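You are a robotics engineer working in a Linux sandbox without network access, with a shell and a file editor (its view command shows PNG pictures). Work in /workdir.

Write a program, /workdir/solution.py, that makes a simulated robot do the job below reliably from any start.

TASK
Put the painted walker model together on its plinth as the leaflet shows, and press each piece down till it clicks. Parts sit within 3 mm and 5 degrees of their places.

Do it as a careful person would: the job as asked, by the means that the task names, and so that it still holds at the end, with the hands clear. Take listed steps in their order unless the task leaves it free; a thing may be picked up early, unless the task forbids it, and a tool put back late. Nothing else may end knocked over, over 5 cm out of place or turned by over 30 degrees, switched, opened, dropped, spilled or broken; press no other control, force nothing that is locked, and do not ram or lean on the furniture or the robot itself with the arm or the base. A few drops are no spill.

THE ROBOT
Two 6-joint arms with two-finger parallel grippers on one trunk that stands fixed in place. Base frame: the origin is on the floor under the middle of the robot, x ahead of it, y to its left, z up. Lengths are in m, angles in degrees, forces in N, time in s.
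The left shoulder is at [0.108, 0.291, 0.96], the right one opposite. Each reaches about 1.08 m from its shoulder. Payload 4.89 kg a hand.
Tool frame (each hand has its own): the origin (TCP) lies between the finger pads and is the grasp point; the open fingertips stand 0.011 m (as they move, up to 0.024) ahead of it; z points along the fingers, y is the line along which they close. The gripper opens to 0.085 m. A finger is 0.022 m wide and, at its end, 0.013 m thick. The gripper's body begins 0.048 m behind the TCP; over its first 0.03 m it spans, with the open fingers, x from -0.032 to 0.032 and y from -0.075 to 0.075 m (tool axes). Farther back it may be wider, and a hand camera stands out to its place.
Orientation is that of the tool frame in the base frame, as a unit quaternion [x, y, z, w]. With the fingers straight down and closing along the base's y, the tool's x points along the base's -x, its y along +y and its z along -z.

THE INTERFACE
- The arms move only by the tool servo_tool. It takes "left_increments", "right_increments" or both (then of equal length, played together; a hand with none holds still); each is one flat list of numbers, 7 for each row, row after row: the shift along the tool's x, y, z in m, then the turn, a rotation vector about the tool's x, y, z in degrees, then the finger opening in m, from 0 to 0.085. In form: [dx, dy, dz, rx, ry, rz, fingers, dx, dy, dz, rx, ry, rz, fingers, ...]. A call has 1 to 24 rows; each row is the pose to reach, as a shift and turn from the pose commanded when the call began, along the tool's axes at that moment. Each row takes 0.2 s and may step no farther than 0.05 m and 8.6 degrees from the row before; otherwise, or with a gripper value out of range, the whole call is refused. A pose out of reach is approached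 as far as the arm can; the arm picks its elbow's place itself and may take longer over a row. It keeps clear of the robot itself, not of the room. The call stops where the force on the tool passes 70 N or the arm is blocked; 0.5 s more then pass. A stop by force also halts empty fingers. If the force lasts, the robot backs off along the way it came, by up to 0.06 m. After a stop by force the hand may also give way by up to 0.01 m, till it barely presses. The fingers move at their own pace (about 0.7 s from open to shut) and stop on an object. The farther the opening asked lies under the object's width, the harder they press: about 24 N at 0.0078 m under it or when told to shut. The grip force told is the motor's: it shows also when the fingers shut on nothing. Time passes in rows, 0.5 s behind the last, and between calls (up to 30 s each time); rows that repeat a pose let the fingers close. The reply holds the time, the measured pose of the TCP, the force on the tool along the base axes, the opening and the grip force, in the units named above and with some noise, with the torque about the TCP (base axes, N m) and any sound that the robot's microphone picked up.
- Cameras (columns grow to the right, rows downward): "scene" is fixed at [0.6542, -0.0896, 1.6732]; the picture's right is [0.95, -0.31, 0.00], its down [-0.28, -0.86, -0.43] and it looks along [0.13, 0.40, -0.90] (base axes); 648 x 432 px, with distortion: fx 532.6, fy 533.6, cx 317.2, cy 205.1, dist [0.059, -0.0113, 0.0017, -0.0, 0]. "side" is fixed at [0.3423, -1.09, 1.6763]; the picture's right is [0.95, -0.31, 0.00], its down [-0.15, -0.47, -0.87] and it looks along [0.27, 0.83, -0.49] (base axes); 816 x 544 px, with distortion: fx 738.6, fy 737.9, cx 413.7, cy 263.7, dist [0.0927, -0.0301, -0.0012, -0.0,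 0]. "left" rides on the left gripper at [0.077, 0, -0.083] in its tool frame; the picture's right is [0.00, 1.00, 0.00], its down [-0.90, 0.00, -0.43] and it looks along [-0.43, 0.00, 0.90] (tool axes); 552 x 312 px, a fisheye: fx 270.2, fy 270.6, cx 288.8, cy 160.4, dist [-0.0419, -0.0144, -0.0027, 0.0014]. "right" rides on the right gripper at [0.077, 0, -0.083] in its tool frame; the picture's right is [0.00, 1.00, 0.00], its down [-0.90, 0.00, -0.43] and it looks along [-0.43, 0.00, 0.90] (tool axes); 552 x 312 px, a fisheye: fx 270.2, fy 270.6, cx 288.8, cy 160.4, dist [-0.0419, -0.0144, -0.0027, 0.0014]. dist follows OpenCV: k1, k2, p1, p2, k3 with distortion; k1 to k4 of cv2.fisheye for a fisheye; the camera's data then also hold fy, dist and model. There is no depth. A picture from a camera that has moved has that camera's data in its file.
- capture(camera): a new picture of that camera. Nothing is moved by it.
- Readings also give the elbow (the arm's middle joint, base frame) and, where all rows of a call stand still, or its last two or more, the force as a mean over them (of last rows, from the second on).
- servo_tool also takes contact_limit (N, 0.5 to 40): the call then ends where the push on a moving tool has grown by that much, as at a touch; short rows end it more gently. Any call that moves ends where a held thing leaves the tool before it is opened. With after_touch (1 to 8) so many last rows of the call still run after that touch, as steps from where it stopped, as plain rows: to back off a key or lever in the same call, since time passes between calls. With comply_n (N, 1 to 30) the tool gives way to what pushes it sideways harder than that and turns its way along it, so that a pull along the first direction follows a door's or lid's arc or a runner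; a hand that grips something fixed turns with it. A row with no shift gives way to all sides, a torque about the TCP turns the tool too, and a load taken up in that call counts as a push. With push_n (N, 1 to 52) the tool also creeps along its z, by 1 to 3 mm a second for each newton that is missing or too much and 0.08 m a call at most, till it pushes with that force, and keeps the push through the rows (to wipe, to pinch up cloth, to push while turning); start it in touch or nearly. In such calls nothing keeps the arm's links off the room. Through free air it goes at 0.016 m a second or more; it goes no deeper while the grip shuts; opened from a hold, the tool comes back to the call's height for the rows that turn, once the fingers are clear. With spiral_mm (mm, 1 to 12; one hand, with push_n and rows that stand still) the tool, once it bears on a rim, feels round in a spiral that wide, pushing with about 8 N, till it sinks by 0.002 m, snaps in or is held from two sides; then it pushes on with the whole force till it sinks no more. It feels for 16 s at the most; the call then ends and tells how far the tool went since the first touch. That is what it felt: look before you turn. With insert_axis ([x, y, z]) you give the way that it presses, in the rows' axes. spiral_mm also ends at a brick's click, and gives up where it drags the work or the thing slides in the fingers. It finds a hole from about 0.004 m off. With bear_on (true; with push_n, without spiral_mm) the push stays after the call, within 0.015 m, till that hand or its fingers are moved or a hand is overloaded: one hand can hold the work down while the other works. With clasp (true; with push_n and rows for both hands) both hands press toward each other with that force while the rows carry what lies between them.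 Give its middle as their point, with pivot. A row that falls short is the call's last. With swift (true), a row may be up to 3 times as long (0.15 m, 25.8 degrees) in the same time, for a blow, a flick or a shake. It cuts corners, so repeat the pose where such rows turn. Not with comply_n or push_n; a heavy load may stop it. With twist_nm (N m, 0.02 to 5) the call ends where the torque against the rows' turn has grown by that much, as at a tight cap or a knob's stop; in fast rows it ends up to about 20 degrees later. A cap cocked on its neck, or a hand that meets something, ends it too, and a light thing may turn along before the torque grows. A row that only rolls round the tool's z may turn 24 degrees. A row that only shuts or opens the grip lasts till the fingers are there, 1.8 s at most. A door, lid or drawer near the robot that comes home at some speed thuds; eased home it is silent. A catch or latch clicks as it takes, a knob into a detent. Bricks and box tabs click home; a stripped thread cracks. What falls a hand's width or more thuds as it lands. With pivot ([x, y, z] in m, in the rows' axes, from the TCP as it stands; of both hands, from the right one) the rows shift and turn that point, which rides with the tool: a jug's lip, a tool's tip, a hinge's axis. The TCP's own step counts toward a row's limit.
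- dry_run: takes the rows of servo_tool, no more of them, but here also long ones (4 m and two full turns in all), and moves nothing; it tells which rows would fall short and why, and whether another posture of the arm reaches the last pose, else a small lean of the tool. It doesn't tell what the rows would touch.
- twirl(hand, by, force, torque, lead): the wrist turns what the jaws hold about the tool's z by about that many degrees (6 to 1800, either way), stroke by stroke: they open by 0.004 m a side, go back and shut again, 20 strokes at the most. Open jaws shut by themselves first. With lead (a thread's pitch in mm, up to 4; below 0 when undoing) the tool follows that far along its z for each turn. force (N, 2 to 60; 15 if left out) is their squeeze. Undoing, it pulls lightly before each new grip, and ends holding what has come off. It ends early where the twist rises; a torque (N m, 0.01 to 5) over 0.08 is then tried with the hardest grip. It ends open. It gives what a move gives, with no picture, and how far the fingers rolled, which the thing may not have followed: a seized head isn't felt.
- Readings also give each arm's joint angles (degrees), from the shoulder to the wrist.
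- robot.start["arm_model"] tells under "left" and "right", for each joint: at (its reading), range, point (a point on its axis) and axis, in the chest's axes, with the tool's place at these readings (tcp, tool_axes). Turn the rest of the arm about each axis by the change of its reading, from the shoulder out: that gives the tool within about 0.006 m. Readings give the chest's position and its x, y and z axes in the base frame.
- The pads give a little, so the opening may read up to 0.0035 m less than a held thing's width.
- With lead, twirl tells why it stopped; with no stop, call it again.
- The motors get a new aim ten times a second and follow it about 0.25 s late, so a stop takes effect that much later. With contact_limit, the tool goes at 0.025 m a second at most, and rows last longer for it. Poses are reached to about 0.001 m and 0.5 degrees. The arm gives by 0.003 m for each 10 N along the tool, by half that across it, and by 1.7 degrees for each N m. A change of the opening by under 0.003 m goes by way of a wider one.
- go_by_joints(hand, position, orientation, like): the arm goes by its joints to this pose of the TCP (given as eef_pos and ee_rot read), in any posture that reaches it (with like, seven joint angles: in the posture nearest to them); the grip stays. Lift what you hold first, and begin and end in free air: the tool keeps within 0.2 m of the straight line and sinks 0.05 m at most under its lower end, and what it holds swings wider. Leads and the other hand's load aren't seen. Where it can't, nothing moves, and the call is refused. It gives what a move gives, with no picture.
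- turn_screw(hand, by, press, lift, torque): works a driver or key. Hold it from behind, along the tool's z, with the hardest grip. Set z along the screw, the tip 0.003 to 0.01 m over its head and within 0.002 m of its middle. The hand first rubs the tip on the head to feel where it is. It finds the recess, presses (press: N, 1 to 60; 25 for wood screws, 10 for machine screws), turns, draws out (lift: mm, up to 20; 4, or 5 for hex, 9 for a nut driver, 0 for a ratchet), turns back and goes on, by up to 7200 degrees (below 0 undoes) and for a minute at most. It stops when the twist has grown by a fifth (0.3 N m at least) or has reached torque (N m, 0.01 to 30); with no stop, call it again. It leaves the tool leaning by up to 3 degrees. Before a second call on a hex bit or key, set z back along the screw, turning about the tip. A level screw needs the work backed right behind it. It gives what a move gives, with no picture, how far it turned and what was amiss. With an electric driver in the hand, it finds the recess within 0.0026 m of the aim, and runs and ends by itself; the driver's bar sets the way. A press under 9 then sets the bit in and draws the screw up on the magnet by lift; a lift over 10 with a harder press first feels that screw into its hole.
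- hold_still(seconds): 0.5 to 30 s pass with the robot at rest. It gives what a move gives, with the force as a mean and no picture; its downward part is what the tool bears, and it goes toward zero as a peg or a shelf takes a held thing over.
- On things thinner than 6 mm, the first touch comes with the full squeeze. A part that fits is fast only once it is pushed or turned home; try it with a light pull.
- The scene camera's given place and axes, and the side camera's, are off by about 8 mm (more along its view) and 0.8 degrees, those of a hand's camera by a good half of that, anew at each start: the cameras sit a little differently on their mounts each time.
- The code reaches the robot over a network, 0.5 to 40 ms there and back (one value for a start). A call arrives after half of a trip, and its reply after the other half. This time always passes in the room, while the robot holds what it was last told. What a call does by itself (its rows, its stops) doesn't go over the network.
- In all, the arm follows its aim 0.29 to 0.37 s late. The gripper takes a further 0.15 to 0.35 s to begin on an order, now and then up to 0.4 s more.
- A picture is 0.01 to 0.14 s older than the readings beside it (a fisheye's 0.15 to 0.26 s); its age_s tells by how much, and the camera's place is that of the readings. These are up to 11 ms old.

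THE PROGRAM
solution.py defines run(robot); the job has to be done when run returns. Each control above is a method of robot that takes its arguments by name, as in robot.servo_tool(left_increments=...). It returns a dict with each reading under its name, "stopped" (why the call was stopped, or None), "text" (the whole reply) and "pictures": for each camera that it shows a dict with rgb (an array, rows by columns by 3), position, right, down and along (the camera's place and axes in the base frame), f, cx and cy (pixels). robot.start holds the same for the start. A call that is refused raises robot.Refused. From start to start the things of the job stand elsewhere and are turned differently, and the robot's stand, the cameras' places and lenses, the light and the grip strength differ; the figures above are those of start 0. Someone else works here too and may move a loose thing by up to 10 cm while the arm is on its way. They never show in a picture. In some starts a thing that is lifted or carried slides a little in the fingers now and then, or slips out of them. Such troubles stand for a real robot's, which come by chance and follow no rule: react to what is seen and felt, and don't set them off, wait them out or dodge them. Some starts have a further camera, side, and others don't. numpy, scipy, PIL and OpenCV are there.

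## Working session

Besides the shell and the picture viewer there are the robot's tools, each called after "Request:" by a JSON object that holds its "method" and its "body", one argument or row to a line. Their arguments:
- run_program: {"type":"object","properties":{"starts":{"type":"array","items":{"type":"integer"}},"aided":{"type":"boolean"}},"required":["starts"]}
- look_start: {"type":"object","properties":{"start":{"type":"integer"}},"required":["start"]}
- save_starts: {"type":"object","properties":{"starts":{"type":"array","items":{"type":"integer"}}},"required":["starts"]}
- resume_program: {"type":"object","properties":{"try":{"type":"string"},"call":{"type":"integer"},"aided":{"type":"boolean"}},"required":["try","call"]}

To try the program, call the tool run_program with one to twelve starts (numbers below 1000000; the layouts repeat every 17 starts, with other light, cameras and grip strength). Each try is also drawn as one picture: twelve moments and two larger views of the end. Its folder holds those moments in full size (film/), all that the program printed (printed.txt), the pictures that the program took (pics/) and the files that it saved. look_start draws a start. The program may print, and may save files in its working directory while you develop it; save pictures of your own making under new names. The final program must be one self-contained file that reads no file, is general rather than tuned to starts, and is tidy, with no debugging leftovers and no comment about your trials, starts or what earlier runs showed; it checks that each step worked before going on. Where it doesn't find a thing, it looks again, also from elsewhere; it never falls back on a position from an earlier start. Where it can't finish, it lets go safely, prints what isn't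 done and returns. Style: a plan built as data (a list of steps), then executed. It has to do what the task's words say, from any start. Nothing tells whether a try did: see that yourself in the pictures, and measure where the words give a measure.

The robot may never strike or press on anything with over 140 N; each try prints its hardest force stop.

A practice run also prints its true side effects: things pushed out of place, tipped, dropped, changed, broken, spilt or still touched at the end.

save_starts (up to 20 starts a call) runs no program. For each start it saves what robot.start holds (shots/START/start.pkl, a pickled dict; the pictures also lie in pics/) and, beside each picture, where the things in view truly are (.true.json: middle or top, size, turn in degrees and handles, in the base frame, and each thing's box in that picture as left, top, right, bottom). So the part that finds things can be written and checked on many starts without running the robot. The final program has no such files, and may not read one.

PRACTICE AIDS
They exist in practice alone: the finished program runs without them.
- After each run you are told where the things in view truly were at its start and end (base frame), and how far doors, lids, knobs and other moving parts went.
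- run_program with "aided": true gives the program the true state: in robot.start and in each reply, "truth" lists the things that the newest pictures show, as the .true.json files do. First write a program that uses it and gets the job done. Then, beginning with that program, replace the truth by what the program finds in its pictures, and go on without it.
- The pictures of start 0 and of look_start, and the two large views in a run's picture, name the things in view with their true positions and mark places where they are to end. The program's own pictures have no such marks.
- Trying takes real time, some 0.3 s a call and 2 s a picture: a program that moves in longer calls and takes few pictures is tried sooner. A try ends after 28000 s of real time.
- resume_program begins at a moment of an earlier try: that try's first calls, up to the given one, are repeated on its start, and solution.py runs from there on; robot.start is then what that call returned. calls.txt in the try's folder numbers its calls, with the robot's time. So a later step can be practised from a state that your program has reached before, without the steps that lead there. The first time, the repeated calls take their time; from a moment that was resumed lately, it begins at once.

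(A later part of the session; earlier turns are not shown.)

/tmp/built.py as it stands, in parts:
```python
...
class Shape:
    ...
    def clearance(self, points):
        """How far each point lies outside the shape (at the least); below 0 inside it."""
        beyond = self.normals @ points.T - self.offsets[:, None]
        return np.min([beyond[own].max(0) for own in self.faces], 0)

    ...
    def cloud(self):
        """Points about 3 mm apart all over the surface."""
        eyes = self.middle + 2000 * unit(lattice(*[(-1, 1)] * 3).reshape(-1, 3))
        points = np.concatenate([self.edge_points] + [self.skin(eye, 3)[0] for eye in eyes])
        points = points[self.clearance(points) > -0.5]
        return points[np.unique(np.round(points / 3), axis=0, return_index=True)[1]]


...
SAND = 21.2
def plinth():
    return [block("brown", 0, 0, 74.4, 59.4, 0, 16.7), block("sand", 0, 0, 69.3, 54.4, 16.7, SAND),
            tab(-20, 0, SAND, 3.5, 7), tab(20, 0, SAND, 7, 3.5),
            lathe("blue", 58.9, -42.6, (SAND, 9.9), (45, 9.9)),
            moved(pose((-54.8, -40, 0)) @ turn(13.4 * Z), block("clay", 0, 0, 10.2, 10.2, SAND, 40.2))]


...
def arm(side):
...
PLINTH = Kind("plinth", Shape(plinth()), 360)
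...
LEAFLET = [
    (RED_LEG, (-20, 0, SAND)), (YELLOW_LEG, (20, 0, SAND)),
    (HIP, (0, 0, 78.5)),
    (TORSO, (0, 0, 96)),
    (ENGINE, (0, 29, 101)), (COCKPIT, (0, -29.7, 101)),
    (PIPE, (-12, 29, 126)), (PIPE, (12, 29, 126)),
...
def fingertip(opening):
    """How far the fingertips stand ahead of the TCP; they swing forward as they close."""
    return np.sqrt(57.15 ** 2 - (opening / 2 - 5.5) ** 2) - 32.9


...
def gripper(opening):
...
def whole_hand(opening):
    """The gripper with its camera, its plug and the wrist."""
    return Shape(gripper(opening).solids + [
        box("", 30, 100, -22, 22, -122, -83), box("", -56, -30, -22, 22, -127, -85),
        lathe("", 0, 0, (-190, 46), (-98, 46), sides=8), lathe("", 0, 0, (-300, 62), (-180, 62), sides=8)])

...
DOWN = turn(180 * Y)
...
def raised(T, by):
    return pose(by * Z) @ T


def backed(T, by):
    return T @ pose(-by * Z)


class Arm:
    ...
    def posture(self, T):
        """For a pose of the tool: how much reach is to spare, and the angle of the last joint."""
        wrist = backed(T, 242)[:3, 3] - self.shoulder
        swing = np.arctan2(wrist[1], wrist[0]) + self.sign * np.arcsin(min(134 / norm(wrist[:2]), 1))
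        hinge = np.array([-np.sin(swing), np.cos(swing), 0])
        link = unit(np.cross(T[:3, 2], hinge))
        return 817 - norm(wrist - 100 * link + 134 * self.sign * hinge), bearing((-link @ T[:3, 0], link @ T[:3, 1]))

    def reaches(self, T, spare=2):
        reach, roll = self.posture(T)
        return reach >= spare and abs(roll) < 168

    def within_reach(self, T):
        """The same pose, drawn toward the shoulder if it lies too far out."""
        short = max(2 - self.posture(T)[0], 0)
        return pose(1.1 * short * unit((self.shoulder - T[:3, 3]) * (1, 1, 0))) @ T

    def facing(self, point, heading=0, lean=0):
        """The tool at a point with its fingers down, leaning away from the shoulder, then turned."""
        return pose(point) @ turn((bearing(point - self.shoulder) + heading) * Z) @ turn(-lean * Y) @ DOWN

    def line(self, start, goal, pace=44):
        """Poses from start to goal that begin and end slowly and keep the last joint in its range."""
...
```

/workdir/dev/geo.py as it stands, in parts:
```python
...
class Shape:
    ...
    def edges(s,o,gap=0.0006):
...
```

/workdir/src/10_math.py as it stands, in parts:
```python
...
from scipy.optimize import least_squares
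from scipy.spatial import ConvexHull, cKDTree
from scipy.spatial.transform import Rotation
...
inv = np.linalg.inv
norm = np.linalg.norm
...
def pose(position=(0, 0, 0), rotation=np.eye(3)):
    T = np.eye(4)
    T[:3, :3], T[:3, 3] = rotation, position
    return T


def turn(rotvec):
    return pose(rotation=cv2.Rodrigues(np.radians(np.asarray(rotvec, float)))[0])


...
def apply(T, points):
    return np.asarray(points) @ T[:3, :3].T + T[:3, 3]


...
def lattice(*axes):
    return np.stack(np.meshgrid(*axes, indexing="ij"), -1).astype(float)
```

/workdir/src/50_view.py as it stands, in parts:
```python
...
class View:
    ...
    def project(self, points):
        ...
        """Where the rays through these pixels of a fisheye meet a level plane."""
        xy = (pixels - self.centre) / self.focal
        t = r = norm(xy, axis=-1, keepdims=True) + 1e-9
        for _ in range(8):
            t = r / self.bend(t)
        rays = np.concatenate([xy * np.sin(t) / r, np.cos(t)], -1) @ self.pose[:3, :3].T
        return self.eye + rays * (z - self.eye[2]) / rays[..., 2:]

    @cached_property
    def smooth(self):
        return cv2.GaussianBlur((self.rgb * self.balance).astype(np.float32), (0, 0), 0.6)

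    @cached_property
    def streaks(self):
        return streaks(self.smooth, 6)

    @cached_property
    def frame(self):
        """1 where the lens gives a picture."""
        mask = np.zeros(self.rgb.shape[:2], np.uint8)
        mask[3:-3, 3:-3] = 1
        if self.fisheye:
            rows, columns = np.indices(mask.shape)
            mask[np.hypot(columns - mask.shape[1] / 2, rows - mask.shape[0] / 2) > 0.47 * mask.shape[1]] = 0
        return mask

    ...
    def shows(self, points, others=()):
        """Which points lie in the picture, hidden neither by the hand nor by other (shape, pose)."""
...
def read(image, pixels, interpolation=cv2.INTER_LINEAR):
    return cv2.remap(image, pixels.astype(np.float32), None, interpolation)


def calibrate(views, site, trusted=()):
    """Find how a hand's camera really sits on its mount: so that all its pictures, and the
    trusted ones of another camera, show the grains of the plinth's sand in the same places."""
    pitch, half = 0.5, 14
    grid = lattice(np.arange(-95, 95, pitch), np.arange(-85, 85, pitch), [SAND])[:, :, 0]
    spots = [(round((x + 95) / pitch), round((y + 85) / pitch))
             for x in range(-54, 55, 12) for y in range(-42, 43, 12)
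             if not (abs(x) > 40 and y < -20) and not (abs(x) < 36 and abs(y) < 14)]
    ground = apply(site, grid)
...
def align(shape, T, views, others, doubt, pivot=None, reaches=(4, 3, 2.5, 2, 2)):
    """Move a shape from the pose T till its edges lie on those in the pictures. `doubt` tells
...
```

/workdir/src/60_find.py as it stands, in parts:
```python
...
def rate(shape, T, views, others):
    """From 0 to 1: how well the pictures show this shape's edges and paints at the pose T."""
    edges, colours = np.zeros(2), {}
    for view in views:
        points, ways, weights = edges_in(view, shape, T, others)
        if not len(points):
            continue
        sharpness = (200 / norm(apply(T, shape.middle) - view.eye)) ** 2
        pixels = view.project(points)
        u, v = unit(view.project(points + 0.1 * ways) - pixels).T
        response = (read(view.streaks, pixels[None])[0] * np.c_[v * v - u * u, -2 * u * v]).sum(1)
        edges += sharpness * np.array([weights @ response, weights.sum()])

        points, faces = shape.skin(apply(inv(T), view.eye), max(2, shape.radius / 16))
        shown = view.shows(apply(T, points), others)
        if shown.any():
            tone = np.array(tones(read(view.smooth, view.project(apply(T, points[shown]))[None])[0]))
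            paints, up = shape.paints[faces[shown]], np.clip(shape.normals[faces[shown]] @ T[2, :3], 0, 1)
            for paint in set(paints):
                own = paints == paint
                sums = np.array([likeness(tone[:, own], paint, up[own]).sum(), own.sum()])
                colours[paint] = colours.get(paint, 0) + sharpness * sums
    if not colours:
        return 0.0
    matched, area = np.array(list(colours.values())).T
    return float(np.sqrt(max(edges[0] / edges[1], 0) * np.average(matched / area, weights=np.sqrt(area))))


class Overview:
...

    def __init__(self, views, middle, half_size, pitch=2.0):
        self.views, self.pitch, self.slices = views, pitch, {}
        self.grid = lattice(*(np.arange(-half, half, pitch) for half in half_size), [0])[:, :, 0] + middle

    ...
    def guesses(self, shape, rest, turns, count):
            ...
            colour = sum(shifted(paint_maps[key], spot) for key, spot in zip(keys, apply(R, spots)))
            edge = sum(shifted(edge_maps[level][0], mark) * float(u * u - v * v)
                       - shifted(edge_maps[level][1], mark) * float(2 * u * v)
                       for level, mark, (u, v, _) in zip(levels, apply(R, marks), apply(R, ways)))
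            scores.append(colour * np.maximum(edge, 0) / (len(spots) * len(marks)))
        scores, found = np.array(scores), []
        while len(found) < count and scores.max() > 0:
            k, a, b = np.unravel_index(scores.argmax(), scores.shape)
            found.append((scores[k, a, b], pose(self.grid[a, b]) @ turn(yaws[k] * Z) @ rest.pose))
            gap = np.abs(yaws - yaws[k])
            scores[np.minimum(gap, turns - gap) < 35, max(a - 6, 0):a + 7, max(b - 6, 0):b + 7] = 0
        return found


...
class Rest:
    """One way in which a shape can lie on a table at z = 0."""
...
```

View /workdir/v/a.png

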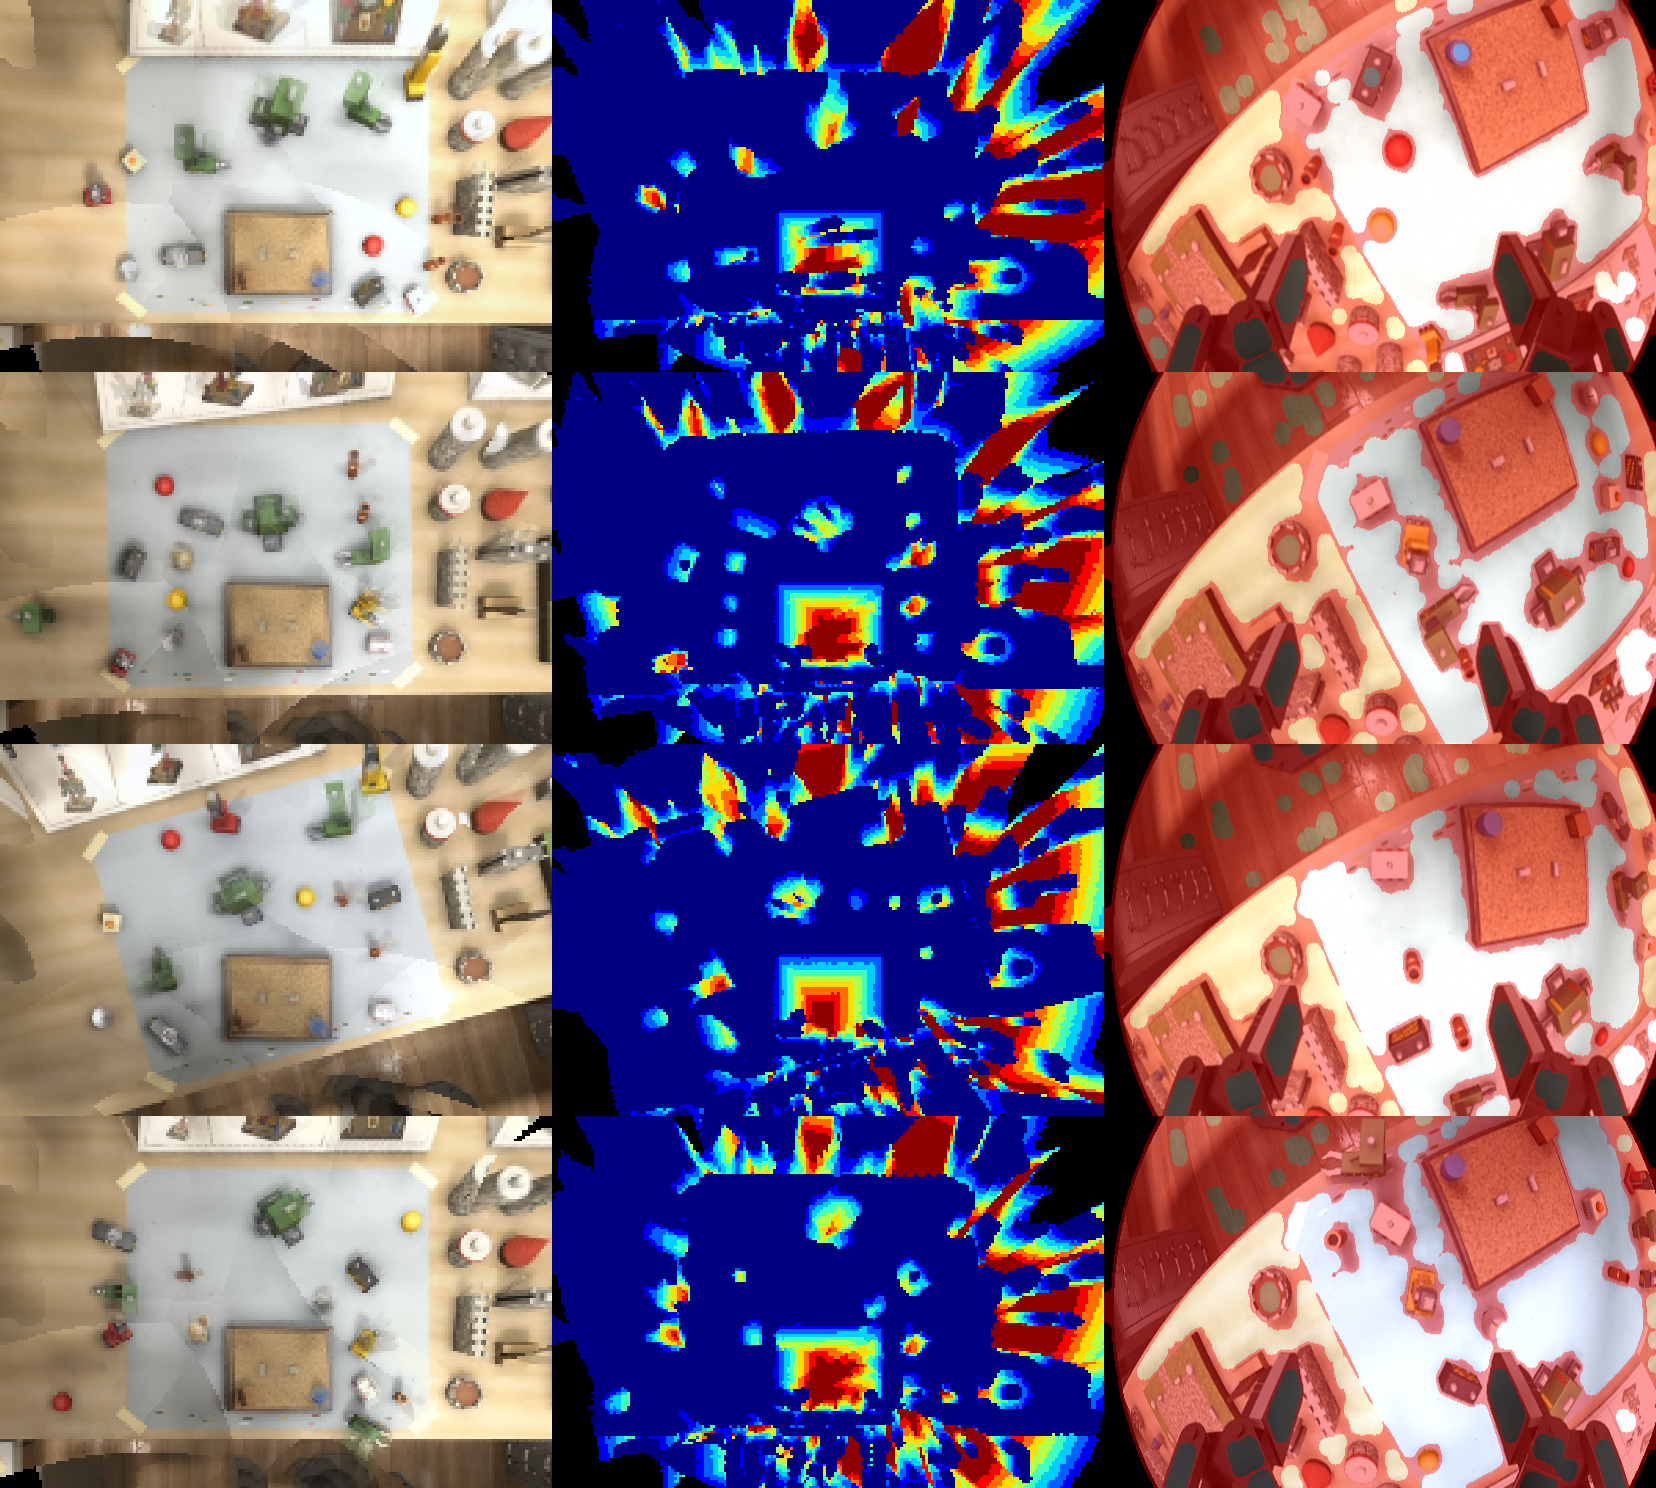

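```bash
cd /workdir; python3 - <<'E'
import re
s=open('src/50_view.py').read()
s=s.replace('''    @cached_property
    def frame(self):''','''    @cached_property
    def busy(self):
        """1 where the picture is crowded with edges, as on things and not on the bare table."""
        light = cv2.GaussianBlur(np.log(self.smooth + 20), (0, 0), 0.8)
        slope = norm(np.dstack([cv2.Sobel(light, -1, *order, scale=1 / 8) for order in ((1, 0), (0, 1))]), axis=2)
        disc = cv2.getStructuringElement(cv2.MORPH_ELLIPSE, (15, 15))
        return cv2.morphologyEx((slope > 0.035).astype(np.uint8), cv2.MORPH_CLOSE, disc)

    @cached_property
    def frame(self):''')
s=s.replace('''def calibrate(views, site''','''def white_balance(views, site):
    """The gains that give the plinth's sand its own colour."""
    sand = apply(site, lattice(np.arange(-35, 36, 2), np.arange(18, 45, 2), [SAND])[:, :, 0])
    seen = np.concatenate([read(view.rgb, view.project(sand)).reshape(-1, 3) for view in views])
    gains = np.divide((183, 153, 110), np.median(seen, 0) + 1e-6)
    return gains / gains.mean()


def calibrate(views, site''')
open('src/50_view.py','w').write(s)
s=open('src/60_find.py').read()
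s=s.replace('''    return float(np.sqrt(max(edges[0] / edges[1], 0) * np.average(matched / area, weights=np.sqrt(area))))''',
'''    colour = np.exp(np.average(np.log(0.05 + 0.95 * matched / area), weights=np.sqrt(area)))
    return float(np.sqrt(max(edges[0] / edges[1], 0) * colour))''')
s=s.replace('''    def __init__(self, views, middle, half_size, pitch=2.0):
        self.views, self.pitch, self.slices = views, pitch, {}
        self.grid = lattice(*(np.arange(-half, half, pitch) for half in half_size), [0])[:, :, 0] + middle''',
'''    def __init__(self, views, site, half_size, pitch=2.0):
        self.views, self.axes, self.pitch, self.slices = views, pose(rotation=site[:3, :3]), pitch, {}
        self.grid = apply(site, lattice(*(np.arange(-half, half, pitch) for half in half_size), [0])[:, :, 0])''')
s=s.replace('''pose(self.grid[a, b]) @ turn(yaws[k] * Z) @ rest.pose''','''pose(self.grid[a, b]) @ self.axes @ turn(yaws[k] * Z) @ rest.pose''')
s+='''

UPRIGHT = Rest(np.eye(4))
ON_TABLE = (4, 4, 0.01, 0.01, 0.01, 8)


@dataclass(eq=False)
class Sighting:
    """A pose at which the pictures may show a part, and how well they do."""
    kind: Kind
    pose: np.ndarray
    rating: float = 0

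    @property
    def middle(self):
        return apply(self.pose, self.kind.shape.middle)

    def overlaps(self, shape, T):
        if norm(self.middle - apply(T, shape.middle)) > self.kind.shape.radius + shape.radius:
            return False
        return np.mean(shape.clearance(apply(inv(T) @ self.pose, self.kind.shape.cloud[::5])) < 0) > 0.03

    def examine(self, views, others, doubt=ON_TABLE):
        """Refine the pose and the rating with the nearest views."""
        views = sorted((view for view in views if view.shows(self.middle[None], others)[0]),
                       key=lambda view: norm(view.eye - self.middle))[:4]
        self.pose = align(self.kind.shape, self.pose, views, others, doubt)
        self.rating = rate(self.kind.shape, self.pose, views, others)
        return self


def clutter_in(views, site, half_size):
    """Points above the table that every view shows as busy: things that are not of the kit."""
    grid = apply(site, lattice(*(np.arange(-half, half, 4) for half in half_size), np.arange(12, 70, 8)))
    seen = busy = 0
    for view in views:
        pixels = view.project(grid.reshape(len(grid), -1, 3))
        free = read(view.free, pixels, cv2.INTER_NEAREST)
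        seen, busy = seen + free, busy + free * read(view.busy, pixels, cv2.INTER_NEAREST)
    return grid[np.cumprod(((seen > 1) & (busy == seen)).reshape(grid.shape[:3]), 2) > 0]
'''
open('src/60_find.py','w').write(s)
s=open('src/10_math.py').read()
s=s.replace('ConvexHull, cKDTree','ConvexHull, cKDTree')
open('src/10_math.py','w').write(s)
E
cat > src/80_room.py <<'E'


# --------------------------------------------------------------------------------------
# What is known of the room, and how to move and take hold in it
# --------------------------------------------------------------------------------------

LEANS = (0, 12, -12, 24, -24, 35, -35, 45, -45, 55, -55)


@dataclass(eq=False)
class Piece:
    """A part of the kit. Its pose is None while it is lost or in a hand."""
    kind: Kind
    place: np.ndarray
    pose: np.ndarray = None
    rating: float = 0
    fitted: bool = False


@dataclass
class Grasp:
    """A way to move a piece: the tool's pose and opening to take it, and those to leave it."""
    cost: float
    arm: Arm
    width: float
    take: np.ndarray
    opening: float
    goal: np.ndarray = None
    release: float = None


def handholds(kind):
    """The poses of the tool on a standing part, each with its grip and a cost."""
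    for grip, flip, lean in itertools.product(kind.grips, (0, 180) if kind.period else (0,), LEANS):
        for bite in (5 + min(abs(lean) / 7, 6), 4)[:1 + (abs(lean) > 40)]:
            tilt = np.radians(abs(lean))
            pads = pose((grip.x, grip.y, grip.low + bite * np.cos(tilt) + 11 * np.sin(tilt)))
            T = pads @ turn((grip.bearing - 90 + flip) * Z) @ turn(lean * Y) @ DOWN
            cost = abs(lean) / 12 + 2 * kind.grips.index(grip) + 2 * (bite == 4)
            yield backed(T, fingertip(grip.width) - bite), grip, cost


class Room:
    def __init__(self):
        self.plinth = None
        self.pieces = [Piece(kind, pose(place)) for kind, place in LEAFLET]
        self.clutter = np.zeros((0, 3))
        self.table = None

    @property
    def level(self):
        return self.plinth[2, 3]

    def seat(self, piece):
        return self.plinth @ piece.place

    def things(self, but=None):
        """The (shape, pose) of all that stands in a known place."""
        poses = [(piece.kind, self.seat(piece) if piece.fitted else piece.pose) for piece in self.pieces if piece is not but]
        return [(kind.shape, T) for kind, T in [(PLINTH, self.plinth), *poses] if T is not None]

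    def points(self, but=None):
        return np.concatenate([np.zeros((0, 3))] + [apply(T, shape.cloud) for shape, T in self.things(but)])

    def add_clutter(self, points):
        if len(points):
            self.clutter = np.r_[self.clutter, points[cKDTree(self.points()[:, :2]).query(points[:, :2])[0] > 9]]

    @staticmethod
    def gaps(shape, T, points, far):
        """The distances of those points from a shape that are nearer than `far`."""
        local = apply(inv(T), points)
        local = local[((local > shape.corners.min(0) - far) & (local < shape.corners.max(0) + far)).all(1)]
        gaps = shape.clearance(local)
        return gaps[gaps < far]

    def strain(self, arm, T, opening, points):
        """How awkward it is to bring the tool to a pose with this opening; inf if it can't be."""
        hand = whole_hand(int(opening))
        if not arm.reaches(T) or apply(T, hand.corners[hand.corners[:, 2] < -30])[:, 2].min() < self.level + 6:
            return np.inf
        gap = min(self.gaps(hand, backed(T, back), points, 7).min(initial=7) for back in (0, 22, 45))
        if gap < 0.5:
            return np.inf
        reach, roll = arm.posture(T)
        clutter = len(self.gaps(gripper(int(opening)), T, self.clutter, 3))
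        return (7 - gap) ** 2 / 8 + max(1 - reach / 20, 0) + abs(roll) / 200 + min(np.sqrt(clutter) / 2, 6)

    def easiest(self, arm, poses, hold, width, margins, points):
        """Of some poses of a part and margins beside it: (cost, pose, opening) of the easiest."""
        best = np.inf, None, None
        for T in sorted(poses, key=lambda T: abs(arm.posture(T @ hold)[1])):
            for rank, margin in enumerate(margins):
                opening = min(width + 2 * margin, 85)
                if rank + abs(arm.posture(T @ hold)[1]) / 200 < best[0]:
                    best = min(best, (rank + self.strain(arm, T @ hold, opening, points), T, opening), key=lambda b: b[0])
        return best

    def takes(self, arm, piece, T, steepest=0):
        """The ways for an arm to take a piece that stands at T."""
        points = self.points(but=piece)
        points = points[norm(points - T[:3, 3], axis=1) < 300]
        for hold, grip, cost in handholds(piece.kind):
            if -hold[2, 2] >= steepest:
                twins = [T @ twin for twin in piece.kind.twins]
                strain, twin, opening = self.easiest(arm, twins, hold, grip.width, (9, 5), points)
                if strain < np.inf:
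                    yield hold, Grasp(cost + strain, arm, grip.width, twin @ hold, opening)

    def fitting(self, arm, piece, T):
        """The best way to take a piece from T straight to its seat, if there is a good one."""
        points, grasps = self.points(but=piece), []
        seats = [self.seat(piece) @ twin for twin in piece.kind.twins]
        for hold, grasp in self.takes(arm, piece, T, steepest=0.95):
            strain, seat, grasp.release = self.easiest(arm, seats, hold, grasp.width, (5, 2.5), points)
            if strain < np.inf:
                grasp.cost, grasp.goal = grasp.cost + strain, seat @ inv(hold) @ inv(inv(hold)) @ inv(inv(T) @ grasp.take @ inv(hold))
                grasps.append(grasp)
        return min(grasps, key=lambda grasp: grasp.cost, default=None)

    def free_spots(self, fitter, piece):
        """Places well inside the table where a piece can wait within the fitting arm's reach."""
        spots = apply(self.plinth, lattice(np.arange(-400, 400, 15), np.arange(-100, 400, 15), [0]).reshape(-1, 3))
        inside = -(spots[:, :2] @ self.table[:, :2].T + self.table[:, 2]).max(1)
        crowd = cKDTree(np.r_[self.points(but=piece), self.clutter][:, :2])
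        space = crowd.query(spots[:, :2])[0] - norm((piece.kind.shape.corners - piece.kind.shape.middle)[:, :2], axis=1).max()
        reach = np.array([fitter.posture(fitter.facing(spot + 40 * Z))[0] for spot in spots])
        appeal = np.minimum(space, 40) + np.minimum(inside, 50) / 2 + np.minimum(reach, 50) / 5
        appeal -= norm(spots - piece.pose[:3, 3], axis=1) / 40
        appeal[(space < 8) | (inside < 0) | (reach < 20)] = -np.inf
        for _ in range(5):
            if appeal.max() > -np.inf:
                spot = spots[appeal.argmax()]
                appeal[norm(spots - spot, axis=1) < 40] = -np.inf
                yield spot

    def shifting(self, arms, piece):
        """The best way to take a piece to a free spot from which the first arm can fit it."""
        takes = [(grasp.cost + 6 * rank, grasp) for rank, arm in enumerate(arms)
                 for _, grasp in self.takes(arm, piece, piece.pose)]
        points = self.points(but=piece)
        spots = list(self.free_spots(arms[0], piece))
        for (_, grasp), spot in itertools.product(sorted(takes, key=lambda take: take[0])[:6], spots):
            hold = inv(piece.pose) @ grasp.take
            goals = [pose(spot) @ turn(yaw * Z) @ pose(-piece.kind.shape.middle * (1, 1, 0)) for yaw in range(0, 360, 30)]
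            strain, grasp.goal, grasp.release = self.easiest(grasp.arm, goals, hold, grasp.width, (8, 4), points)
            if strain < np.inf and self.fitting(arms[0], piece, grasp.goal):
                return grasp
        return None

    def route(self, arm, goal, load=None):
        """Corners of a way to the goal: up, across and down, no higher than it need be.
        `load` is the (shape, pose in the tool's frame) of what the hand holds."""
        bodies = [(whole_hand(int(max(arm.opening, arm.width))), np.eye(4)), *filter(None, [load])]
        points = np.r_[self.points(), self.clutter[::3]]
        start = arm.tool
        for lift in range(0, 260, 15):
            height = min(start[2, 3], goal[2, 3]) + lift
            first, last = (arm.within_reach(raised(T, max(height - T[2, 3], 0))) for T in (start, goal))
            across = (T @ hold for T in [first, *arm.line(first, last, 20)] for hold in [None])
        return first, last, goal
E
echo
```

```text
(no output)
```

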